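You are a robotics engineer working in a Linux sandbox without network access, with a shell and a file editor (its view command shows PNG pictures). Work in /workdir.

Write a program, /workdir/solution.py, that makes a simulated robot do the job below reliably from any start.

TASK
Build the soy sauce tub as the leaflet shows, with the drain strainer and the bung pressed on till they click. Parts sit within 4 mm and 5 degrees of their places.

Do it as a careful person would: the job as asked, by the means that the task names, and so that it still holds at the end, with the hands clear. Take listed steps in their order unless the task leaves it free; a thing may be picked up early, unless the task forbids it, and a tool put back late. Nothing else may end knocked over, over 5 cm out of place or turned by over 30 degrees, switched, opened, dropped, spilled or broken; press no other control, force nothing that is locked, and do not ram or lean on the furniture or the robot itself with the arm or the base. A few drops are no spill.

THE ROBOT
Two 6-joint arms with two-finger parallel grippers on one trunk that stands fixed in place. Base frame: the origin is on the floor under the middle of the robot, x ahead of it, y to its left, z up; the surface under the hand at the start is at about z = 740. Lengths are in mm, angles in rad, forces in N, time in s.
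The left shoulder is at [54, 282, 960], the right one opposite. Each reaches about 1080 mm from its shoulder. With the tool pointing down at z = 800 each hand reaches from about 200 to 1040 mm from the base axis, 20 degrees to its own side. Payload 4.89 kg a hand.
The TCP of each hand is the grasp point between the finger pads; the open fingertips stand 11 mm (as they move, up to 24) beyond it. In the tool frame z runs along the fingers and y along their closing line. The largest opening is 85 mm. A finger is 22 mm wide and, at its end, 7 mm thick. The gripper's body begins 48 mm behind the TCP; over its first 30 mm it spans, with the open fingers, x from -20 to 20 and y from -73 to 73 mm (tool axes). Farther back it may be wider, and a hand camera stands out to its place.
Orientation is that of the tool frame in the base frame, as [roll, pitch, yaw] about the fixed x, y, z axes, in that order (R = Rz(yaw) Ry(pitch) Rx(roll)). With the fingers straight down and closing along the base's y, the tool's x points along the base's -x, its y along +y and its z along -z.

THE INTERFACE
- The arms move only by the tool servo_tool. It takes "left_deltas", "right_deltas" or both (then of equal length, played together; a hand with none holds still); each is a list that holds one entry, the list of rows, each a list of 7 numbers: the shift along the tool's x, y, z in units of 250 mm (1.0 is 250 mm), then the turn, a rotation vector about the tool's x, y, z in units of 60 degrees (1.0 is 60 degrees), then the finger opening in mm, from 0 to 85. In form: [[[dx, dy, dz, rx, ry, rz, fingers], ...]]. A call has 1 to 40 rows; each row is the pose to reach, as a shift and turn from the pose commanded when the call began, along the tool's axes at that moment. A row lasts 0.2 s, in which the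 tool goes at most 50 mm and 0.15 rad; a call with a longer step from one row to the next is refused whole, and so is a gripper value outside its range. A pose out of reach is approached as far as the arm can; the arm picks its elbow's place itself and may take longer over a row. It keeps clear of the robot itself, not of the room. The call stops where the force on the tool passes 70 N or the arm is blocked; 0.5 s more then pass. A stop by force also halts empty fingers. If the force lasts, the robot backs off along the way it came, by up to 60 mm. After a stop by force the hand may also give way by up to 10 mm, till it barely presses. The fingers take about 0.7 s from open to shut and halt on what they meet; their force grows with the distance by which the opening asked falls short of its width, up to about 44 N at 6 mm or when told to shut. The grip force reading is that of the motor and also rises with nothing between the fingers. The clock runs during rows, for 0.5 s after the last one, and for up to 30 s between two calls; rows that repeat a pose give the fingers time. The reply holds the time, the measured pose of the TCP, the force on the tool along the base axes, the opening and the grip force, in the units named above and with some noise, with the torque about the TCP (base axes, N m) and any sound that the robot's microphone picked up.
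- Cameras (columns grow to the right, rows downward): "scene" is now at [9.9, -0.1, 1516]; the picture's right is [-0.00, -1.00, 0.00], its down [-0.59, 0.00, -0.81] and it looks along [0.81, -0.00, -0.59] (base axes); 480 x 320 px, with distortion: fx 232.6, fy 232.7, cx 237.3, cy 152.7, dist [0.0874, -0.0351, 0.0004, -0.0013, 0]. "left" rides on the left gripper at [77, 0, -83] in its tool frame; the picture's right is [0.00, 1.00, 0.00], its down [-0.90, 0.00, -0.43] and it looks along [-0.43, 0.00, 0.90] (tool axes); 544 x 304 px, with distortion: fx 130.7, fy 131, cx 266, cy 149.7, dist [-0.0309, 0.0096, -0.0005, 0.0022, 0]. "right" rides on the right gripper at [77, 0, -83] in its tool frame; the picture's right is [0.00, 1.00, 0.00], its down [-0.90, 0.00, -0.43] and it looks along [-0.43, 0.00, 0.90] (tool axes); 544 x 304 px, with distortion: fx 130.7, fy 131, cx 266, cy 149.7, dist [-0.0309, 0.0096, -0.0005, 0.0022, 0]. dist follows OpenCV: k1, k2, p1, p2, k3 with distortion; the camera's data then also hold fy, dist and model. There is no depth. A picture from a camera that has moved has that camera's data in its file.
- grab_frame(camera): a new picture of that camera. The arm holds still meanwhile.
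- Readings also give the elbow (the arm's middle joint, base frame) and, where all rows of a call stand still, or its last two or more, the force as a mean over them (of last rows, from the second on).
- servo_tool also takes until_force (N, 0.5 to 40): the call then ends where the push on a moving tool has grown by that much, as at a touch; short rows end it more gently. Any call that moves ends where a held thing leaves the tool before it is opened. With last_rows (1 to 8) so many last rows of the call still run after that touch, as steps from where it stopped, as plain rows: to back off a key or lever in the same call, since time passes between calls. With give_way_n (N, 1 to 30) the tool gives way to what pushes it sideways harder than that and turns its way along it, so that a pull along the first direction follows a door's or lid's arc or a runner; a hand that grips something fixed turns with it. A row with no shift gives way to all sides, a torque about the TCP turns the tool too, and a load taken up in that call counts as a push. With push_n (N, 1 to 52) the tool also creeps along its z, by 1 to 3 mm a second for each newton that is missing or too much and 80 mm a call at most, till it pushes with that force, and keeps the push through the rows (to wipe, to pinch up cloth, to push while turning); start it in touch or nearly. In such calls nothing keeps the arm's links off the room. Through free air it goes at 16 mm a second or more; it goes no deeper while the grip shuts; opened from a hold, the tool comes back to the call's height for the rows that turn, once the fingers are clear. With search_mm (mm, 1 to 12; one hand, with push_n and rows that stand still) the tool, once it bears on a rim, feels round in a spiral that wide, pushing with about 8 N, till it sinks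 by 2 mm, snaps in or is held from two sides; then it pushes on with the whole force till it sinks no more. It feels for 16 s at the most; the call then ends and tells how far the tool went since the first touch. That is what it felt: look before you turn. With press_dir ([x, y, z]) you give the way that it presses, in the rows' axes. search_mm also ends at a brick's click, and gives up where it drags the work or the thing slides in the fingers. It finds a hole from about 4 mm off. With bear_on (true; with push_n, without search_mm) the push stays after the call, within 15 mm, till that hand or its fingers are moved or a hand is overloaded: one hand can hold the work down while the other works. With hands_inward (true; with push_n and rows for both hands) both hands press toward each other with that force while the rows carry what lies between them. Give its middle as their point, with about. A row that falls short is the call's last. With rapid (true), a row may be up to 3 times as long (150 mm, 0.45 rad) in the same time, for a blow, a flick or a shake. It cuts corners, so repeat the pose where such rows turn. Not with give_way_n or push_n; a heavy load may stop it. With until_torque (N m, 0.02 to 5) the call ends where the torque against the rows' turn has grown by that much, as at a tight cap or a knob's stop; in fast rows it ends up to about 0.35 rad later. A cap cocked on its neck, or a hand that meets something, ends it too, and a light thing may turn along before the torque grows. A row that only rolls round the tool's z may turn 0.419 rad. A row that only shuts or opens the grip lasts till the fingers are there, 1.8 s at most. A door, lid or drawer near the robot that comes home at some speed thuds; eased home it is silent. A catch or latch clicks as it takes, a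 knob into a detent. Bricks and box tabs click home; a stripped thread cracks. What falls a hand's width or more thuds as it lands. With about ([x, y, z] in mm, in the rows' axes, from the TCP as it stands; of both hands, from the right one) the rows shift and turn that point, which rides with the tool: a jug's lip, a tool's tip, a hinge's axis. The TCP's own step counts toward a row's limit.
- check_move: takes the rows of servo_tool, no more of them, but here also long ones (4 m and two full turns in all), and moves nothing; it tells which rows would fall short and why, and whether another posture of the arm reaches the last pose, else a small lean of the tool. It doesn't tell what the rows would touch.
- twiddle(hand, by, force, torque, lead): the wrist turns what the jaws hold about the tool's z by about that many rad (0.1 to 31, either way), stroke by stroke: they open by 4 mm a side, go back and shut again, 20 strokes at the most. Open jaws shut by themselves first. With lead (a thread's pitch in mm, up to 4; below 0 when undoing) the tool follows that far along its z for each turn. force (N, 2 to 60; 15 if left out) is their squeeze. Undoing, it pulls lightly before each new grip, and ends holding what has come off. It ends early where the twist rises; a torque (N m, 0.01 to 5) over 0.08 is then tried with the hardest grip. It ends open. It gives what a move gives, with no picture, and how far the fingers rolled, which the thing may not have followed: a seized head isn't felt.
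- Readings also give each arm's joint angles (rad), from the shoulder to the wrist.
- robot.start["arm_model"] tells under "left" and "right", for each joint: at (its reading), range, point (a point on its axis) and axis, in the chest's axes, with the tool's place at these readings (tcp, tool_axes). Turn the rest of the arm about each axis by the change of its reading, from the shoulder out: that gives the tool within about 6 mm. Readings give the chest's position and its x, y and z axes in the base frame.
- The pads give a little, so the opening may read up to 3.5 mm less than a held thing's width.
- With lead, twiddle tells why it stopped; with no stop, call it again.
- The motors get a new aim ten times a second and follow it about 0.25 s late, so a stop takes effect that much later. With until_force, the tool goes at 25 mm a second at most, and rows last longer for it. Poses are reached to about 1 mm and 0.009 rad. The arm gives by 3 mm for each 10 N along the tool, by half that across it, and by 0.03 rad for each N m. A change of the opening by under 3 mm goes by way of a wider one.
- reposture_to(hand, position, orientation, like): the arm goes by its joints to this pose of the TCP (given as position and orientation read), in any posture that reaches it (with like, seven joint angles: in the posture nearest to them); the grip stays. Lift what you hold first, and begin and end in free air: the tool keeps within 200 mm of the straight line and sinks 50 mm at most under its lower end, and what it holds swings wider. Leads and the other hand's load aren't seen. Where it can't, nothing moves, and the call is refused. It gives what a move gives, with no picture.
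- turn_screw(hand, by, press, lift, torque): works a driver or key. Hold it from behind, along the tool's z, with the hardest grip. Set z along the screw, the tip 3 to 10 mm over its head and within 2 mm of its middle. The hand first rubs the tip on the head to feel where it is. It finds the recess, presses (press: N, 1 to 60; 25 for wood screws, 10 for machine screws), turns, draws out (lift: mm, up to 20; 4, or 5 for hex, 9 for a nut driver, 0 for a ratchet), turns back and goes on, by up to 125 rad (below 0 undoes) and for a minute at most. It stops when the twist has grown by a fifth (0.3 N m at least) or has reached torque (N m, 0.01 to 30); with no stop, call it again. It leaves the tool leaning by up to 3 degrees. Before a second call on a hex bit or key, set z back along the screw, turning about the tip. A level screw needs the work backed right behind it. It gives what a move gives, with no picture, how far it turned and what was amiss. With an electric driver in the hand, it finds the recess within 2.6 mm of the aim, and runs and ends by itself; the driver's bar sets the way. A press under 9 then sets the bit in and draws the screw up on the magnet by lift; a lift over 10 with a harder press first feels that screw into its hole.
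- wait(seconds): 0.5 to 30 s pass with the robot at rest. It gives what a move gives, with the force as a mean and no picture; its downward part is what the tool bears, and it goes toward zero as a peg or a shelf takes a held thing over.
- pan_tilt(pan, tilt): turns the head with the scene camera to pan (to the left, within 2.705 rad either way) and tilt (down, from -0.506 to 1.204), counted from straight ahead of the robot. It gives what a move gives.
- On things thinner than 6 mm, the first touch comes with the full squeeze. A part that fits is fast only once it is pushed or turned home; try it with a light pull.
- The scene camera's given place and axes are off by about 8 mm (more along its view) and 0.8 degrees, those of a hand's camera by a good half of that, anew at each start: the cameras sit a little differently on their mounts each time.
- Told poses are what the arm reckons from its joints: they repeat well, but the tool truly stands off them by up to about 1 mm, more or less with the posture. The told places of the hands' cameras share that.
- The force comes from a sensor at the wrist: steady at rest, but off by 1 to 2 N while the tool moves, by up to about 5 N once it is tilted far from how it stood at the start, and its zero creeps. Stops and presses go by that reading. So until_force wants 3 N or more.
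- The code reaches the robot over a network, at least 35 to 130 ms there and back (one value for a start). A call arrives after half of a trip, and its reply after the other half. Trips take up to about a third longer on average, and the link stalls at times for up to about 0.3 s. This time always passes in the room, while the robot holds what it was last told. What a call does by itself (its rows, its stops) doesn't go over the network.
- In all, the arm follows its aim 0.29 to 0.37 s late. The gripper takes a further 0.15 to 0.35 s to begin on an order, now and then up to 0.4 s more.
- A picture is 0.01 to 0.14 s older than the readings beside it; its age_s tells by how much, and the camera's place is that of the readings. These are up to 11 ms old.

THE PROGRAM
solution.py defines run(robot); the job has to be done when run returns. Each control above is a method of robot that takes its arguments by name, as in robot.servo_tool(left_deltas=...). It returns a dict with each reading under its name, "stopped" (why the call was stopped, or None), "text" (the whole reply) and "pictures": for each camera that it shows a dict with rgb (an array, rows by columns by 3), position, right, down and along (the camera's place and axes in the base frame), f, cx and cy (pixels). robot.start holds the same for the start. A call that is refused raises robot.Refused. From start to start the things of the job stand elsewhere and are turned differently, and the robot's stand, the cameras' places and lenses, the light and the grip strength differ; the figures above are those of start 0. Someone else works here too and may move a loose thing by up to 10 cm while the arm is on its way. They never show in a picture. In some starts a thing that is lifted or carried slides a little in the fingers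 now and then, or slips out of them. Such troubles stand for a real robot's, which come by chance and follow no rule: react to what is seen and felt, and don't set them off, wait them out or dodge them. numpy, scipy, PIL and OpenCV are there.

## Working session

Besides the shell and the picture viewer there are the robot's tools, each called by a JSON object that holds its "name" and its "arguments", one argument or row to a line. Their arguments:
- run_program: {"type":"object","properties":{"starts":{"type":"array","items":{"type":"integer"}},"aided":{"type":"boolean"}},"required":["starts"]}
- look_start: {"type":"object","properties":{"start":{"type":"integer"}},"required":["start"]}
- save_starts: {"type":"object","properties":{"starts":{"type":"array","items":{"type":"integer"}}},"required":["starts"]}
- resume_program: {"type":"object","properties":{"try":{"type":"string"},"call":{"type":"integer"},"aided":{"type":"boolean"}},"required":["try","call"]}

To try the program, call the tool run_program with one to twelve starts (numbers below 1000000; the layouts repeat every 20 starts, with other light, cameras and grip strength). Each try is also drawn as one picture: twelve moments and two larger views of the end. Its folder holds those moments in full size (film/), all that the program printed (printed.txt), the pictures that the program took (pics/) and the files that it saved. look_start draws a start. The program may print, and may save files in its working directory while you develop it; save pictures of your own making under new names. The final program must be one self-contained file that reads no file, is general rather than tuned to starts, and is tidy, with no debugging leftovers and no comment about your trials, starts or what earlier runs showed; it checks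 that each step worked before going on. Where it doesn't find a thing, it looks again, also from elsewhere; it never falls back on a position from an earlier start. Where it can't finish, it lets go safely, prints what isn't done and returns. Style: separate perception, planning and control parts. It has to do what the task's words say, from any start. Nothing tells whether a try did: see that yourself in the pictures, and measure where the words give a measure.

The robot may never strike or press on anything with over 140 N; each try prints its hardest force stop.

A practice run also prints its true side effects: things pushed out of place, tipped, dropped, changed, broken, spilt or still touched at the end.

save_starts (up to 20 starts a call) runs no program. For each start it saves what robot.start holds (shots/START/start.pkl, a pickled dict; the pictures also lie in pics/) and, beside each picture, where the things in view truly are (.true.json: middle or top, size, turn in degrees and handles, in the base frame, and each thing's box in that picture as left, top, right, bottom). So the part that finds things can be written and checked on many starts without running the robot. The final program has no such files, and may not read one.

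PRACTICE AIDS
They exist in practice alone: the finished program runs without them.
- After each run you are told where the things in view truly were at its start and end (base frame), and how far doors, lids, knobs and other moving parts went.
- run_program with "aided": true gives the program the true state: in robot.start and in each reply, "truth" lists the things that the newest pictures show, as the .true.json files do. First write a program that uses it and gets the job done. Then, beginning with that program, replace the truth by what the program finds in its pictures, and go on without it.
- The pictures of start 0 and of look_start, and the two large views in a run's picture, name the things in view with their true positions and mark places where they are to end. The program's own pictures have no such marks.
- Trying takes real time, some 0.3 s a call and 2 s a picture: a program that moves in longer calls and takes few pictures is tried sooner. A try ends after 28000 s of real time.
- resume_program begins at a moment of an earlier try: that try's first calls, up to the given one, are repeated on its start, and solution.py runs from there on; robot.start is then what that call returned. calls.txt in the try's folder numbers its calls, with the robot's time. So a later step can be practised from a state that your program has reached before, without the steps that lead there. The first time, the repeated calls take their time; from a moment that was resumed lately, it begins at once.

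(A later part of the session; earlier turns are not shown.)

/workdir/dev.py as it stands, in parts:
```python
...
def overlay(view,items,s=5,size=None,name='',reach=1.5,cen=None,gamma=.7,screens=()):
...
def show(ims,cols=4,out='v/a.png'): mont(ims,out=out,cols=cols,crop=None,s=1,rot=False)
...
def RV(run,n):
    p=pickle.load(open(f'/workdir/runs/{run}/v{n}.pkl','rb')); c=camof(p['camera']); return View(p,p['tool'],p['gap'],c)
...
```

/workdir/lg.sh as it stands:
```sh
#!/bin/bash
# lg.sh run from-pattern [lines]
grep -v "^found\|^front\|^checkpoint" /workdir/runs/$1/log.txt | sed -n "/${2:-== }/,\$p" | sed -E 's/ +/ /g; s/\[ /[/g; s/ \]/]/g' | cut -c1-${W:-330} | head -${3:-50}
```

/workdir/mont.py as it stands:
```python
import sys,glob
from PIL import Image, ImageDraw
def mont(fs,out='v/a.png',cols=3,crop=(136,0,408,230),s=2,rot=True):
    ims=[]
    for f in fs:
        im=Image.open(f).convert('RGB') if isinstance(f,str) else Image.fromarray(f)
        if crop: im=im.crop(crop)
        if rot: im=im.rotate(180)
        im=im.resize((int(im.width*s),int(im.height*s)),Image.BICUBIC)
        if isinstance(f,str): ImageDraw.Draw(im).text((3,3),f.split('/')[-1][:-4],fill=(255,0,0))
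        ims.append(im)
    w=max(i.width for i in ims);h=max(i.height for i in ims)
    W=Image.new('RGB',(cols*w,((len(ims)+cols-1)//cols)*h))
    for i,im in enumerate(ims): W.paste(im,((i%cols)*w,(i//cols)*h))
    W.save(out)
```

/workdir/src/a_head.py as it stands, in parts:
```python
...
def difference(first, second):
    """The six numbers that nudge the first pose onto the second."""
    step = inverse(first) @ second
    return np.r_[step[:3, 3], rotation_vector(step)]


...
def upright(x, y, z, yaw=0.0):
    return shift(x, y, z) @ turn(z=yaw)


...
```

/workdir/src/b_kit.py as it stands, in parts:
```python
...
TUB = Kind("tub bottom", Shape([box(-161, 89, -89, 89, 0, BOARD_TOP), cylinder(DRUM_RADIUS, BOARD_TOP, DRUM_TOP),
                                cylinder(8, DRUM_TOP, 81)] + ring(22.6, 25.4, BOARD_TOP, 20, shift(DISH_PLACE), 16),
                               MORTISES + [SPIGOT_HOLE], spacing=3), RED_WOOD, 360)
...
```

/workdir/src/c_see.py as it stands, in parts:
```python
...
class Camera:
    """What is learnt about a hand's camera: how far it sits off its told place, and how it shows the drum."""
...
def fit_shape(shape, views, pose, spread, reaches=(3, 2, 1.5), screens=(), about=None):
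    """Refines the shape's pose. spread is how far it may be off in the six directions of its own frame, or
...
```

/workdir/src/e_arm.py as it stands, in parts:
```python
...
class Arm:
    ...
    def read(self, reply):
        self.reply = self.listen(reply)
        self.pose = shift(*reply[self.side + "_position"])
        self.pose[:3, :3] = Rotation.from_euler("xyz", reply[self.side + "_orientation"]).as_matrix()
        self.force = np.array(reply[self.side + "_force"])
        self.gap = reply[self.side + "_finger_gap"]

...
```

{"name": "run_program", "arguments": {
  "starts": [14,15,16,17,18,19,24,25]
}}

```text
start 14: the program ran to its end; ended at 750 s after 364 calls; force stops 0; side effects: none; picture: runs/020_start14/film.png
truly, at the start (base frame, mm): tub bottom middle [837.0, -65.0, 780.0], turned -93.0 degrees; stave middle [820.0, 355.0, 812.0], turned -90.0 degrees; stave middle [820.0, 307.0, 812.0], turned -90.0 degrees; stave middle [820.0, 259.0, 812.0], turned -90.0 degrees; stave middle [820.0, 211.0, 812.0], turned -90.0 degrees; stave middle [820.0, 163.0, 812.0], turned -90.0 degrees; stave middle [820.0, 115.0, 812.0], turned -90.0 degrees; stave middle [915.0, 355.0, 812.0], turned -90.0 degrees; stave middle [915.0, 307.0, 812.0], turned -90.0 degrees; stave middle [915.0, 259.0, 812.0], turned -90.0 degrees; stave middle [915.0, 211.0, 812.0], turned -90.0 degrees; stave middle [915.0, 163.0, 812.0], turned -90.0 degrees; stave middle [915.0, 115.0, 812.0], turned -90.0 degrees; broad hoop middle [871.0, -263.0, 763.0], turned -90.0 degrees; narrow hoop middle [701.0, -263.0, 758.0], turned -90.0 degrees; drip dish middle [738.0, 135.0, 757.0], turned -90.0 degrees
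truly, at the end (base frame, mm): tub bottom middle [837.0, -65.0, 780.0], turned -93.0 degrees; stave middle [815.0, -96.0, 860.0], turned 117.0 degrees; stave middle [837.0, -122.0, 860.0], turned 147.0 degrees; stave middle [808.0, -63.0, 860.0], turned 86.0 degrees; stave middle [819.0, -31.0, 860.0], turned 57.0 degrees; stave middle [844.0, -8.0, 860.0], turned 26.0 degrees; broad hoop middle [872.0, -68.0, 825.0], turned -33.0 degrees; narrow hoop middle [873.0, -68.0, 902.0], turned -77.0 degrees; drip dish middle [748.0, -60.0, 763.0], turned -93.0 degrees; wooden tap middle [780.0, -61.0, 783.0], turned -94.0 degrees; tap key middle [769.0, -60.0, 793.0], turned -93.0 degrees; tub lid middle [875.0, -66.0, 932.0], turned -94.0 degrees; bung middle [875.0, -66.0, 933.0], turned -93.0 degrees; hoop board middle [788.0, -325.0, 754.0], turned -90.0 degrees
The tub is built.

start 15: the program ran to its end; ended at 610 s after 307 calls; force stops 0; side effects: none; picture: runs/020_start15/film.png
truly, at the start (base frame, mm): tub bottom middle [836.0, -71.0, 780.0], turned -92.0 degrees; stave middle [820.0, 355.0, 812.0], turned -90.0 degrees; stave middle [820.0, 307.0, 812.0], turned -90.0 degrees; stave middle [820.0, 259.0, 812.0], turned -90.0 degrees; stave middle [820.0, 211.0, 812.0], turned -90.0 degrees; stave middle [820.0, 163.0, 812.0], turned -90.0 degrees; stave middle [820.0, 115.0, 812.0], turned -90.0 degrees; stave middle [915.0, 355.0, 812.0], turned -90.0 degrees; stave middle [915.0, 307.0, 812.0], turned -90.0 degrees; stave middle [915.0, 259.0, 812.0], turned -90.0 degrees; stave middle [915.0, 211.0, 812.0], turned -90.0 degrees; stave middle [915.0, 163.0, 812.0], turned -90.0 degrees; stave middle [915.0, 115.0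, 812.0], turned -90.0 degrees; broad hoop middle [871.0, -263.0, 763.0], turned -90.0 degrees; narrow hoop middle [701.0, -263.0, 758.0], turned -90.0 degrees; drip dish middle [738.0, 135.0, 757.0], turned -90.0 degrees
truly, at the end (base frame, mm): tub bottom middle [836.0, -71.0, 780.0], turned -92.0 degrees; stave middle [837.0, -128.0, 860.0], turned 149.0 degrees; stave middle [816.0, -37.0, 860.0], turned 58.0 degrees; stave middle [814.0, -103.0, 860.0], turned 118.0 degrees; stave middle [806.0, -70.0, 860.0], turned 88.0 degrees; stave middle [874.0, -7.0, 860.0], turned -2.0 degrees; stave middle [841.0, -14.0, 860.0], turned 28.0 degrees; broad hoop middle [870.0, -72.0, 825.0], turned -61.0 degrees; narrow hoop middle [872.0, -71.0, 902.0], turned -77.0 degrees; drip dish middle [747.0, -68.0, 763.0], turned -92.0 degrees; wooden tap middle [779.0, -69.0, 783.0], turned -92.0 degrees; tap key middle [767.0, -69.0, 793.0], turned -92.0 degrees; tub lid middle [873.0, -72.0, 932.0], turned -92.0 degrees; bung middle [873.0, -72.0, 933.0], turned -92.0 degrees; hoop board middle [788.0, -325.0, 754.0], turned -90.0 degrees
The tub is built.

start 16: the program ran to its end; ended at 640 s after 302 calls; force stops 0; side effects: none; picture: runs/020_start16/film.png
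truly, at the start (base frame, mm): tub bottom middle [799.0, -43.0, 780.0], turned -80.0 degrees; stave middle [820.0, 355.0, 812.0], turned -90.0 degrees; stave middle [820.0, 307.0, 812.0], turned -90.0 degrees; stave middle [820.0, 259.0, 812.0], turned -90.0 degrees; stave middle [820.0, 211.0, 812.0], turned -90.0 degrees; stave middle [820.0, 163.0, 812.0], turned -90.0 degrees; stave middle [820.0, 115.0, 812.0], turned -90.0 degrees; stave middle [915.0, 355.0, 812.0], turned -90.0 degrees; stave middle [915.0, 307.0, 812.0], turned -90.0 degrees; stave middle [915.0, 259.0, 812.0], turned -90.0 degrees; stave middle [915.0, 211.0, 812.0], turned -90.0 degrees; stave middle [915.0, 163.0, 812.0], turned -90.0 degrees; stave middle [915.0, 115.0, 812.0], turned -90.0 degrees; broad hoop middle [871.0, -263.0, 763.0], turned -90.0 degrees; narrow hoop middle [701.0, -263.0, 758.0], turned -90.0 degrees; drip dish middle [738.0, 135.0, 757.0], turned -90.0 degrees
truly, at the end (base frame, mm): tub bottom middle [798.0, -45.0, 780.0], turned -79.0 degrees; stave middle [784.0, -82.0, 860.0], turned 130.0 degrees; stave middle [791.0, 11.0, 860.0], turned 41.0 degrees; stave middle [769.0, -51.0, 860.0], turned 101.0 degrees; stave middle [771.0, -17.0, 860.0], turned 71.0 degrees; stave middle [821.0, 26.0, 860.0], turned 11.0 degrees; broad hoop middle [835.0, -39.0, 825.0], turned -64.0 degrees; narrow hoop middle [833.0, -38.0, 902.0], turned -78.0 degrees; drip dish middle [711.0, -62.0, 763.0], turned -94.0 degrees; wooden tap middle [743.0, -56.0, 783.0], turned -79.0 degrees; tap key middle [732.0, -58.0, 793.0], turned -79.0 degrees; tub lid middle [833.0, -38.0, 932.0], turned -79.0 degrees; bung middle [833.0, -38.0, 933.0], turned -65.0 degrees; hoop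 board middle [788.0, -325.0, 754.0], turned -90.0 degrees
The tub is built.

start 17: the program ran to its end; ended at 626 s after 302 calls; force stops 0; side effects: none; picture: runs/020_start17/film.png
truly, at the start (base frame, mm): tub bottom middle [809.0, -34.0, 780.0], turned -87.0 degrees; stave middle [820.0, 355.0, 812.0], turned -90.0 degrees; stave middle [820.0, 307.0, 812.0], turned -90.0 degrees; stave middle [820.0, 259.0, 812.0], turned -90.0 degrees; stave middle [820.0, 211.0, 812.0], turned -90.0 degrees; stave middle [820.0, 163.0, 812.0], turned -90.0 degrees; stave middle [820.0, 115.0, 812.0], turned -90.0 degrees; stave middle [915.0, 355.0, 812.0], turned -90.0 degrees; stave middle [915.0, 307.0, 812.0], turned -90.0 degrees; stave middle [915.0, 259.0, 812.0], turned -90.0 degrees; stave middle [915.0, 211.0, 812.0], turned -90.0 degrees; stave middle [915.0, 163.0, 812.0], turned -90.0 degrees; stave middle [915.0, 115.0, 812.0], turned -90.0 degrees; broad hoop middle [871.0, -263.0, 763.0], turned -90.0 degrees; narrow hoop middle [701.0, -263.0, 758.0], turned -90.0 degrees; drip dish middle [738.0, 135.0, 757.0], turned -90.0 degrees
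truly, at the end (base frame, mm): tub bottom middle [810.0, -34.0, 780.0], turned -87.0 degrees; stave middle [816.0, -91.0, 860.0], turned 153.0 degrees; stave middle [791.0, -68.0, 860.0], turned 123.0 degrees; stave middle [810.0, 23.0, 860.0], turned 33.0 degrees; stave middle [781.0, -36.0, 860.0], turned 93.0 degrees; stave middle [787.0, -2.0, 860.0], turned 64.0 degrees; stave middle [842.0, 33.0, 860.0], turned 3.0 degrees; broad hoop middle [847.0, -32.0, 825.0], turned -73.0 degrees; narrow hoop middle [844.0, -32.0, 902.0], turned -72.0 degrees; drip dish middle [721.0, -40.0, 763.0], turned -85.0 degrees; wooden tap middle [753.0, -37.0, 783.0], turned -87.0 degrees; tap key middle [742.0, -38.0, 793.0], turned -87.0 degrees; tub lid middle [846.0, -33.0, 932.0], turned -87.0 degrees; bung middle [846.0, -33.0, 933.0], turned -101.0 degrees; hoop board middle [788.0, -325.0, 754.0], turned -90.0 degrees
The tub is built.

start 18: the program ran to its end; ended at 708 s after 336 calls; force stops 0; side effects: none; picture: runs/020_start18/film.png
truly, at the start (base frame, mm): tub bottom middle [805.0, -52.0, 780.0], turned -96.0 degrees; stave middle [820.0, 355.0, 812.0], turned -90.0 degrees; stave middle [820.0, 307.0, 812.0], turned -90.0 degrees; stave middle [820.0, 259.0, 812.0], turned -90.0 degrees; stave middle [820.0, 211.0, 812.0], turned -90.0 degrees; stave middle [820.0, 163.0, 812.0], turned -90.0 degrees; stave middle [820.0, 115.0, 812.0], turned -90.0 degrees; stave middle [915.0, 355.0, 812.0], turned -90.0 degrees; stave middle [915.0, 307.0, 812.0], turned -90.0 degrees; stave middle [915.0, 259.0, 812.0], turned -90.0 degrees; stave middle [915.0, 211.0, 812.0], turned -90.0 degrees; stave middle [915.0, 163.0, 812.0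], turned -90.0 degrees; stave middle [915.0, 115.0, 812.0], turned -90.0 degrees; broad hoop middle [871.0, -263.0, 763.0], turned -90.0 degrees; narrow hoop middle [701.0, -263.0, 758.0], turned -90.0 degrees; drip dish middle [738.0, 135.0, 757.0], turned -90.0 degrees
truly, at the end (base frame, mm): tub bottom middle [805.0, -52.0, 780.0], turned -96.0 degrees; stave middle [802.0, -109.0, 860.0], turned 145.0 degrees; stave middle [780.0, -82.0, 860.0], turned 115.0 degrees; stave middle [787.0, -17.0, 860.0], turned 54.0 degrees; stave middle [775.0, -48.0, 860.0], turned 85.0 degrees; stave middle [814.0, 5.0, 860.0], turned 24.0 degrees; broad hoop middle [840.0, -55.0, 825.0], turned -67.0 degrees; narrow hoop middle [841.0, -56.0, 902.0], turned -78.0 degrees; drip dish middle [716.0, -42.0, 763.0], turned -94.0 degrees; wooden tap middle [748.0, -46.0, 783.0], turned -96.0 degrees; tap key middle [737.0, -45.0, 793.0], turned -96.0 degrees; tub lid middle [840.0, -57.0, 932.0], turned -90.0 degrees; bung middle [840.0, -57.0, 933.0], turned -120.0 degrees; hoop board middle [788.0, -325.0, 754.0], turned -90.0 degrees
The tub is built.

start 19: the program ran to its end; ended at 88 s after 55 calls; force stops 0; side effects: none; picture: runs/020_start19/film.png
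truly, at the start (base frame, mm): tub bottom middle [821.0, -58.0, 780.0], turned -91.0 degrees; stave middle [820.0, 355.0, 812.0], turned -90.0 degrees; stave middle [820.0, 307.0, 812.0], turned -90.0 degrees; stave middle [820.0, 259.0, 812.0], turned -90.0 degrees; stave middle [820.0, 211.0, 812.0], turned -90.0 degrees; stave middle [820.0, 163.0, 812.0], turned -90.0 degrees; stave middle [820.0, 115.0, 812.0], turned -90.0 degrees; stave middle [915.0, 355.0, 812.0], turned -90.0 degrees; stave middle [915.0, 307.0, 812.0], turned -90.0 degrees; stave middle [915.0, 259.0, 812.0], turned -90.0 degrees; stave middle [915.0, 211.0, 812.0], turned -90.0 degrees; stave middle [915.0, 163.0, 812.0], turned -90.0 degrees; stave middle [915.0, 115.0, 812.0], turned -90.0 degrees; broad hoop middle [871.0, -263.0, 763.0], turned -90.0 degrees; narrow hoop middle [701.0, -263.0, 758.0], turned -90.0 degrees; drip dish middle [738.0, 135.0, 757.0], turned -90.0 degrees
truly, at the end (base frame, mm): tub bottom middle [821.0, -58.0, 780.0], turned -91.0 degrees; stave middle [820.0, 355.0, 812.0], turned -90.0 degrees; stave middle [820.0, 307.0, 812.0], turned -90.0 degrees; stave middle [820.0, 259.0, 812.0], turned -90.0 degrees; stave middle [820.0, 211.0, 812.0], turned -90.0 degrees; stave middle [820.0, 163.0, 812.0], turned -90.0 degrees; stave middle [820.0, 115.0, 812.0], turned -90.0 degrees; stave middle [915.0, 355.0, 812.0], turned -90.0 degrees; stave middle [915.0, 307.0, 812.0], turned -90.0 degrees; stave middle [915.0, 259.0, 812.0], turned -90.0 degrees; stave middle [915.0, 211.0, 812.0], turned -90.0 degrees; stave middle [915.0, 163.0, 812.0], turned -90.0 degrees; stave middle [915.0, 115.0, 812.0], turned -90.0 degrees; broad hoop middle [871.0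, -263.0, 763.0], turned -90.0 degrees; narrow hoop middle [701.0, -263.0, 758.0], turned -90.0 degrees; drip dish middle [738.0, 135.0, 757.0], turned -90.0 degrees
Stopped: the left camera can't be calibrated on the tub bottom. Not done: drain strainer, drip dish, spigot, spigot key, stave 1, stave 2, stave 3, stave 4, stave 5, stave 6, stave 7, stave 8, stave 9, stave 10, stave 11, stave 12, broad hoop, narrow hoop, lid, bung.

start 24: the program ran to its end; ended at 622 s after 305 calls; force stops 0; side effects: none; picture: runs/020_start24/film.png
truly, at the start (base frame, mm): tub bottom middle [832.0, -32.0, 780.0], turned -92.0 degrees; stave middle [820.0, 355.0, 812.0], turned -90.0 degrees; stave middle [820.0, 307.0, 812.0], turned -90.0 degrees; stave middle [820.0, 259.0, 812.0], turned -90.0 degrees; stave middle [820.0, 211.0, 812.0], turned -90.0 degrees; stave middle [820.0, 163.0, 812.0], turned -90.0 degrees; stave middle [820.0, 115.0, 812.0], turned -90.0 degrees; stave middle [915.0, 355.0, 812.0], turned -90.0 degrees; stave middle [915.0, 307.0, 812.0], turned -90.0 degrees; stave middle [915.0, 259.0, 812.0], turned -90.0 degrees; stave middle [915.0, 211.0, 812.0], turned -90.0 degrees; stave middle [915.0, 163.0, 812.0], turned -90.0 degrees; stave middle [915.0, 115.0, 812.0], turned -90.0 degrees; broad hoop middle [867.0, -256.0, 763.0], turned -90.0 degrees; narrow hoop middle [697.0, -257.0, 758.0], turned -90.0 degrees; drip dish middle [738.0, 135.0, 757.0], turned -90.0 degrees
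truly, at the end (base frame, mm): tub bottom middle [832.0, -32.0, 780.0], turned -92.0 degrees; stave middle [833.0, -89.0, 860.0], turned 148.0 degrees; stave middle [810.0, -63.0, 860.0], turned 118.0 degrees; stave middle [803.0, -30.0, 860.0], turned 88.0 degrees; stave middle [813.0, 2.0, 860.0], turned 58.0 degrees; stave middle [838.0, 25.0, 860.0], turned 29.0 degrees; stave middle [870.0, 33.0, 860.0], turned -2.0 degrees; broad hoop middle [870.0, -33.0, 825.0], turned -33.0 degrees; narrow hoop middle [867.0, -32.0, 902.0], turned -77.0 degrees; drip dish middle [744.0, -29.0, 763.0], turned -92.0 degrees; wooden tap middle [775.0, -30.0, 783.0], turned -91.0 degrees; tap key middle [763.0, -29.0, 793.0], turned -92.0 degrees; tub lid middle [869.0, -33.0, 932.0], turned -91.0 degrees; bung middle [869.0, -33.0, 933.0], turned -62.0 degrees; hoop board middle [785.0, -318.0, 754.0], turned -90.0 degrees
The tub is built.

start 25: the program ran to its end; ended at 652 s after 335 calls; force stops 0; side effects: none; picture: runs/020_start25/film.png
truly, at the start (base frame, mm): tub bottom middle [813.0, -32.0, 780.0], turned -90.0 degrees; stave middle [820.0, 355.0, 812.0], turned -90.0 degrees; stave middle [820.0, 307.0, 812.0], turned -90.0 degrees; stave middle [820.0, 259.0, 812.0], turned -90.0 degrees; stave middle [820.0, 211.0, 812.0], turned -90.0 degrees; stave middle [820.0, 163.0, 812.0], turned -90.0 degrees; stave middle [820.0, 115.0, 812.0], turned -90.0 degrees; stave middle [915.0, 355.0, 812.0], turned -90.0 degrees; stave middle [915.0, 307.0, 812.0], turned -90.0 degrees; stave middle [915.0, 259.0, 812.0], turned -90.0 degrees; stave middle [915.0, 211.0, 812.0], turned -90.0 degrees; stave middle [915.0, 163.0, 812.0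], turned -90.0 degrees; stave middle [915.0, 115.0, 812.0], turned -90.0 degrees; broad hoop middle [871.0, -263.0, 763.0], turned -90.0 degrees; narrow hoop middle [701.0, -263.0, 758.0], turned -90.0 degrees; drip dish middle [738.0, 135.0, 757.0], turned -90.0 degrees
truly, at the end (base frame, mm): tub bottom middle [813.0, -32.0, 780.0], turned -90.0 degrees; stave middle [816.0, -88.0, 860.0], turned 150.0 degrees; stave middle [792.0, -64.0, 860.0], turned 120.0 degrees; stave middle [783.0, -31.0, 860.0], turned 91.0 degrees; stave middle [793.0, 1.0, 860.0], turned 60.0 degrees; stave middle [816.0, 25.0, 860.0], turned 30.0 degrees; stave middle [849.0, 34.0, 860.0], turned 0.0 degrees; broad hoop middle [850.0, -31.0, 825.0], turned -61.0 degrees; narrow hoop middle [849.0, -33.0, 902.0], turned -76.0 degrees; drip dish middle [724.0, -32.0, 763.0], turned -90.0 degrees; wooden tap middle [757.0, -32.0, 783.0], turned -90.0 degrees; tap key middle [746.0, -32.0, 793.0], turned -90.0 degrees; tub lid middle [849.0, -32.0, 932.0], turned -90.0 degrees; bung middle [849.0, -32.0, 933.0], turned -76.0 degrees; hoop board middle [788.0, -325.0, 754.0], turned -90.0 degrees
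The tub is built.
```

```bash
cd /workdir; grep -v "view" runs/020_start19/log.txt | sed -E 's/ +/ /g' | cut -c1-200; for s in 14 15 16 17 18 24 25; do echo "-- $s"; grep -E "calibrated|DROPPED|FAILED|PUT BACK|NO WAY|NO PLAN|MISSING|searched|gone|STOP|follow|identify|SEARCH" runs/020_start$s/log.txt | sed -E 's/ +/ /g' | cut -c1-130; done
```

```text
front 0 [86. 25.7 18.3 30.2 32.6 33.8 31.1 54.1 47.1 38.9 29.7 19.8]
located tub bottom 0.89
calibrated 0.99 [ 0.4 3.4 4.9 -0.3 0.1 0.5] [858.5 -58.8 739.9] -1.41
front 0 [93.1 25. 19.6 24.4 27.9 38.1 30.5 42. 37.9 36.3 34.2 28.1]
calibrated 0.38 [ -1. -3. -10.1 -2. 0.2 -0. ] [858.3 -58.6 739.6] -0.20
front 6 [42.3 37.4 44. 42.9 39.7 39.2 47.2 41.5 38.6 43.6 32.2 33.1]
front 5 [ 0. 52.4 42.9 39.8 33.7 54.5 44.3 44.9 44.6 50.8 28.6 0. ]
located tub bottom 0.92
calibrated 0.54 [-1.9 -2. 7.1 -0.4 0.4 -0.5] [848.3 -56.5 736.1] 149.38
front 7 [43.3 48.6 47.2 44.3 39.9 34.9 35.9 54.1 40.3 42.7 47.6 45.2]
front 9 [ 33.3 49.5 44.4 42.4 32.3 40.6 56.2 36.1 0. 100. 55.1 42.7]
located tub bottom 0.77
calibrated 0.50 [-0.5 -1.5 5. -0.2 0.3 -0.4] [847.2 -55.3 737.5] -0.70
front 7 [46.5 42.1 41.4 46.4 46.3 41.1 49.1 49.5 44.8 42.2 34.6 36.4]
front 0 [100. 44.9 38.7 40.4 45.5 57.6 43.4 49.5 47.5 50. 40. 0. ]
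located tub bottom 0.94
-- 14
calibrated 0.99 [-1. 1.2 -4. 0.1 -0.4 -0.3] [874. -66.8 741.1] -3.39
calibrated 0.97 [-2. -1.6 -1.7 -0. -0.3 -0. ] [874.2 -66.7 740.5] -3.47
STOP stopped in row 2 (right hand): it sank and bears again, or is held from two sides; the commanded pose is now the measured one
SEARCH [ 1.2 3.5 -0.2] [2.1 0.2 1.6] the right tool went since the first touch: [0.5, 3.7, -13.6] | stopped in row 2 (right hand):
STOP stopped in row 26 (left hand): the held thing left the tool; the commanded pose is now the measured one [ 0.9 1.8 -0.5]
DROPPED [782.5 -4. 966.9] heard: thud, thud | stopped in row 26 (left hand): the held thing left the tool; the commanded pose is n
follow tub bottom [88. 82.5 39.1 33.7 37.7] [ 0. -1.3 0.3 -0.1 -0. 0.1]
identify stave free 0.87 [699.3 69.7 754. ] 88.99 hints [24.8]
identify stave free 0.81 [700.3 69.1 752.3] 88.49 hints [51.3 69.4]
searched stave 0.81 [700.3 69.1 752.3] 88.49 -92.94 3
follow tub bottom [77.4 49.4 43.1 35. 42.8] [ 1.5 1. 0.7 -0.1 0. 0.7]
identify bung free 0.66 [874.7 -66.3 937.1] 15.89 hints [87.7 87.7]
identify bung free 0.51 [874.7 -65.7 944.8] 171.64 hints [83.6 83.6 83.6]
searched bung 0.84 [875.3 -66.3 934.3] 0.00 -2.61 3
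-- 15
calibrated 0.99 [ 2.9 -1.1 3.1 -0.5 0.2 0.3] [872.5 -72.1 739.9] -1.81
calibrated 0.99 [ 0.5 1.7 -6.1 0.1 -0.4 0.5] [872.2 -73.4 741.1] -1.69
STOP stopped in row 2 (left hand): it sank and bears again, or is held from two sides; the commanded pose is now the measured one 
SEARCH [ 2.5 -0.9 2.7] [-0.5 -0.1 1.5] the left tool went since the first touch: [2.0, -1.0, 0.2] | stopped in row 2 (left hand): 
STOP stopped in row 2 (right hand): it sank and bears again, or is held from two sides; the commanded pose is now the measured one
SEARCH [-1.4 0.1 -0.7] [-0.7 -0.1 1.6] the right tool went since the first touch: [-1.2, 0.1, -17.9] | stopped in row 2 (right han
-- 16
calibrated 0.98 [ 1.5 -1.9 2.2 -0.2 -0. -0.4] [834.3 -37.2 740.1] 10.33
calibrated 0.99 [ 4.8 1.4 -12.2 -0.1 0.3 -0.1] [833.5 -36.9 739.9] 10.13
STOP stopped in row 2 (left hand): it sank and bears again, or is held from two sides; the commanded pose is now the measured one 
SEARCH [-2.5 -0. 1.2] [1.2 0. 0.3] the left tool went since the first touch: [-2.2, -0.3, 0.2] | stopped in row 2 (left hand): it 
SEARCH [-2.9 -3.2 0.9] [-2.3 -0.2 2.4] the right tool went since the first touch: [-0.4, -2.6, 0.7]
-- 17
calibrated 0.99 [ 2.3 -1.7 -1.9 -0.1 0.1 -0.2] [844.5 -32. 740.1] 3.41
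calibrated 0.99 [-4. -3. -0.7 -0.6 -0.4 0.2] [844.9 -31.9 739.7] 3.15
STOP stopped in row 2 (left hand): it sank and bears again, or is held from two sides; the commanded pose is now the measured one 
SEARCH [-2.5 -0.2 1.5] [ 0.9 0.6 -0.2] the left tool went since the first touch: [-2.1, -0.7, -3.0] | stopped in row 2 (left hand)
SEARCH [-2.3 0.8 -0.8] [-4.2 -3.3 7.7] the right tool went since the first touch: [0.0, 0.8, -1.0]
-- 18
calibrated 0.99 [ 0.4 1.2 -1.1 0.3 0.2 0.5] [841.1 -56.3 741.3] -5.88
calibrated 0.98 [ 0.5 -3.6 -3.4 0.3 0.1 0.4] [840.3 -55.7 739.7] -6.06
STOP stopped in row 2 (left hand): it sank and bears again, or is held from two sides; the commanded pose is now the measured one 
SEARCH [-3.6 1.5 2.7] [ 1.2 -0.8 0.4] the left tool went since the first touch: [-3.5, 1.3, -0.6] | stopped in row 2 (left hand): 
STOP stopped in row 2 (right hand): it sank and bears again, or is held from two sides; the commanded pose is now the measured one
SEARCH [-1.1 2.4 -1.1] [ 0.3 -0.7 1.4] the right tool went since the first touch: [-0.7, 2.7, -13.6] | stopped in row 2 (right han
STOP stopped in row 2 (left hand): it sank and bears again, or is held from two sides; the commanded pose is now the measured one 
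SEARCH [-1.8 -1. -0. ] [ 1.2 -1. 2.6] the left tool went since the first touch: [-1.6, -1.1, -13.1] | stopped in row 2 (left hand)
STOP stopped in row 10 (left hand): the held thing left the tool; the commanded pose is now the measured one [-1.6 -0.1 0.3]
DROPPED [724.4 237.9 903.2] stopped in row 10 (left hand): the held thing left the tool; the commanded pose is now the measured on
follow tub bottom [67.9 63.9 48.7 52.8 48.8] [-2. -1.4 -1.1 -0.1 -0.1 0. ]
follow stave tray [93.2 88. 51.4 50.1 46.2] [ 0.2 -0.6 0.7 0. 0. -0.1]
gone bung [662.2 164.7 766.5] 0.06 286 [-0.5 0.2 -0.1 0. 0. 0. ]
identify lid free 0.65 [699.9 295. 764.9] 0.88 hints [39.6 63.8]
identify lid free 0.64 [700.6 294.1 765.1] 0.60 hints [36.9 63.3 62.7]
searched lid 0.63 [700.5 294.2 765.3] 0.00 0.11 3
identify bung free 0.61 [737.3 194.3 762. ] 179.13 hints [5.3]
identify bung free 0.70 [734.9 191.6 763.2] 83.91 hints [ 5.3 48.8]
searched bung 0.70 [734.9 191.6 763.2] 83.91 -72.59 3
SEARCH [ 2.8 -1.9 8. ] [-0.1 0.4 6.5] the left tool went since the first touch: [2.3, -2.2, -3.9]
-- 24
calibrated 0.99 [ 0.7 -1.5 -3.1 -0. 0.4 -0.3] [867.1 -32.5 740.4] -1.92
calibrated 0.99 [ 0.5 2.7 -2.3 -0.1 -0.2 -0.2] [867.7 -32.3 739.9] -1.80
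STOP stopped in row 2 (right hand): it sank and bears again, or is held from two sides; the commanded pose is now the measured one
SEARCH [-1.6 -0. -1.2] [1.1 0.1 1.1] the right tool went since the first touch: [-1.6, 0.1, -17.8] | stopped in row 2 (right hand)
STOP stopped in row 2 (left hand): it sank and bears again, or is held from two sides; the commanded pose is now the measured one 
SEARCH [ 2.7 -1.5 -1.9] [2. 1. 1.1] the left tool went since the first touch: [3.4, -1.8, -13.7] | stopped in row 2 (left hand): i
STOP stopped in row 2 (left hand): it sank and bears again, or is held from two sides; the commanded pose is now the measured one 
SEARCH [ 1.4 -3.6 -2.8] [1.2 0.2 0.9] the left tool went since the first touch: [1.4, -3.3, -13.9] | stopped in row 2 (left hand):
STOP stopped in row 2 (left hand): it sank and bears again, or is held from two sides; the commanded pose is now the measured one 
SEARCH [ 3. -2.9 -2.2] [-0.2 0.1 1.6] the left tool went since the first touch: [2.8, -3.4, -13.5] | stopped in row 2 (left hand):
-- 25
calibrated 0.98 [-0.6 -8.1 -2.2 -0.3 -0.2 -0. ] [848.5 -31.7 739.9] -0.15
calibrated 0.99 [-0.4 0.4 0.3 0.4 -0. -0.1] [849. -31.6 740.5] 0.03
follow stave tray [78.5 58.6 54.8 72.8 57.8] [-0.4 -1.2 -1.1 0. 0. -0.1]
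identify stave free 0.77 [819. 355. 813.2] 0.62 hints [ 8.2 69.7 70.5]
identify stave free 0.72 [819.6 355.2 812.8] 0.58 hints [ 7.1 71.9 73.3 72.8]
searched stave 0.73 [819.5 355.2 813. ] 0.62 0.01 3
follow stave tray [75.7 54.5 59.9 53.3 50.6] [-0.5 -0.2 0.5 0. 0. -0. ]
identify stave free 0.82 [914. 355.1 814.1] 0.72 hints [ 7.8 78.6 79.6]
identify stave free 0.82 [914.6 355.1 812.9] 0.92 hints [13.3 71.4 73.2 72. ]
searched stave 0.82 [914.6 355.1 812.9] 0.92 0.96 3
```

View /workdir/runs/020_start14/film.png

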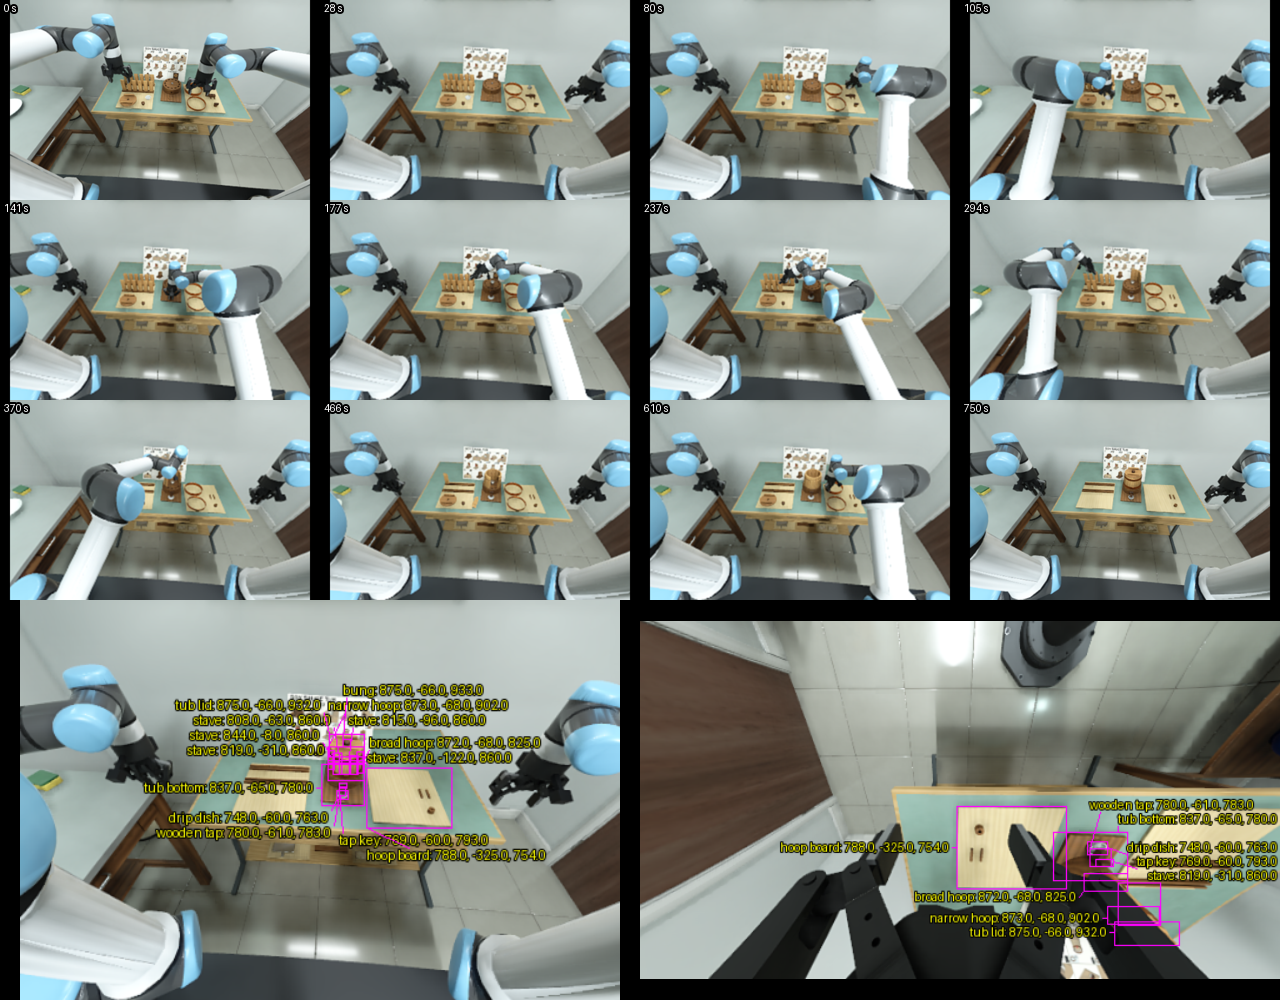

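```bash
cd /workdir && cat > /tmp/c.py <<'E'
exec(open('/workdir/dev.py').read())
run='020_start19'
for n in range(0,30):
    if os.path.exists(f'runs/{run}/v{n}.pkl'):
        p=pickle.load(open(f'runs/{run}/v{n}.pkl','rb')); print(n,p['side'][0],p['tool'][:3,3].round(),end=' | ')
tub=upright(858.5,-58.8,740,-1.41)
V=[RV(run,n) for n in (11,12,13,14)]; c=Camera()
for v in V: v.camera=c
ims=[overlay(v,[(TUB.shape,tub)],s=2.2,size=(400,330)) for v in V]
for v in V:
    f=fit_shape(TUB.shape,[v],tub,(8,8,8,.7,.7,2),(7,4,2.5)); print(f.support,difference(tub,f.pose)); ims.append(overlay(v,[(TUB.shape,f.pose)],s=2.2,size=(400,330)))
show(ims,4)
E
python3 /tmp/c.py; W=170 ./lg.sh 020_start14 "== bung" 24; grep -B3 "^follow" runs/020_start25/log.txt | head -0; grep -E "before pick" runs/020_start25/log.txt | sed -E 's/ +/ /g'
```

```text
0 r [ 777. -357.  917.] | 1 r [ 931. -358.  922.] | 2 r [813. -15. 918.] | 3 r [774. -98. 915.] | 4 r [828. -73. 919.] | 5 r [828. -74. 918.] | 6 r [827. -74. 918.] | 7 l [776. 301. 917.] | 8 l [932. 338. 923.] | 9 l [917. 148. 928.] | 10 l [775. 112. 917.] | 11 l [784. -14. 915.] | 12 l [833. -44. 919.] | 13 l [835. -44. 918.] | 14 l [834. -45. 918.] | 15 l [877. -55. 923.] | 16 l [769. -10. 916.] | 17 l [820. -41. 919.] | 18 l [819. -39. 917.] | 19 l [820. -40. 918.] | 20 l [876. -59. 921.] | 21 l [770. -10. 916.] | 22 l [820. -41. 918.] | 23 l [820. -40. 918.] | 24 l [820. -40. 918.] | 25 l [877. -59. 921.] | 0.40281329923273657 [ 0.36  2.91 -5.26  1.55  0.92  0.42]
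0.412303664921466 [ 0.73 -3.59 -7.57 -1.78 -0.11  0.38]
0.38088829071332436 [-1.24  3.99 -0.67  0.84  1.13  0.51]
0.34152046783625734 [-1.19  1.89 -0.7   1.72  0.98 -0.18]
== bung left [663.6 165.7] 25.00 28 674.50
 view 84 679.00
before pick 0.81 108 [-0.1 0.1 -0.2 -0. -0. 0.1]
gripped 27.70 [-0. -0.1 0.7] [1.7 -0.2 -0.2]
lifted True 19.67 [1.1 -0.3 -1.1]
 view 85 690.10
in hand 0.76 [0.7 0.1 -0.5 0. -0.3 -0.]
tub 0.61 [0.5 -0.6 0.7 -0.1 0.1 -0.]
mouth 4 [-0.3 0. 0.] [0.7 -0.6 -0.7]
heard snap
push 9 2.43 [-0.4 0.1 2.4] [1.1 0.5 0.6]
push 15 2.13 [-0.2 -0. 2.1] [-0.5 0.2 13.9]
 view 86 699.90
tub 0.60 [-0. -0. 0.5 -0.1 -0. 0.1]
after bung 0.76 88 [0.7 -0.1 2. 0.5 0.4 0.]
 view 87 707.50
tub 0.81 [-1.8 -1.2 0.4 0.1 -0. 0.]
after bung 0.40 86 [0.4 0.6 0. 0.2 -1. -0.1]
 view 88 712.50
 view 89 714.20
 view 90 716.30
 view 91 718.00
 view 92 720.40
follow tub bottom [77.4 49.4 43.1 35. 42.8] [1.5 1. 0.7 -0.1 0. 0.7]
before pick 0.58 162 [ 0.3 0.7 -0.1 0. 0. -0. ]
before pick 0.89 148 [ 0.2 -0.7 0.4 0. 0. 0.1]
before pick 0.88 151 [-0.3 -0.9 -0.1 0. 0. -0.2]
before pick 0.84 70 [ 0. -0.1 -0.2 0. 0. 0.2]
before pick 0.25 250 [ 0.5 -0.3 0.2 0. 0. -0. ]
before pick 0.20 250 [ 0.5 0.3 0.1 0. 0. -0. ]
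before pick 0.50 193 [-0.8 -0.5 -0. 0. 0. 0. ]
before pick 0.62 242 [0.9 1.2 0.1 0. 0. 0. ]
before pick 0.62 250 [0.9 1.2 0.1 0. 0. 0. ]
before pick 0.81 116 [ 1.4 -0.2 0. 0. 0. 0. ]
before pick 0.66 110 [ 1.6 -0.1 0.2 0. 0. 0. ]
before pick 0.71 111 [ 1.5 -0.1 0.2 0. 0. 0. ]
before pick 0.72 241 [1.4 0.3 0.1 0. 0. 0. ]
before pick 0.73 115 [ 1.3 -0.1 0.1 0. 0. 0. ]
before pick 0.88 233 [0.9 1.9 0. 0. 0. 0. ]
before pick 0.74 122 [1.3 0.9 0. 0. 0. 0. ]
before pick 0.81 240 [1.3 1.7 0.1 0. 0. 0. ]
before pick 0.50 233 [ 1. -0.6 0. 0. 0. -0. ]
before pick 0.61 290 [-0.1 -1.2 0.5 0. 0. -0.1]
before pick 0.70 253 [ 0.3 -1.2 0.3 0. 0. -0. ]
before pick 0.67 345 [ 1.5 -0.3 0.1 0. 0. 1. ]
before pick 0.89 107 [2.1 0.9 0. 0. 0. 0. ]
```

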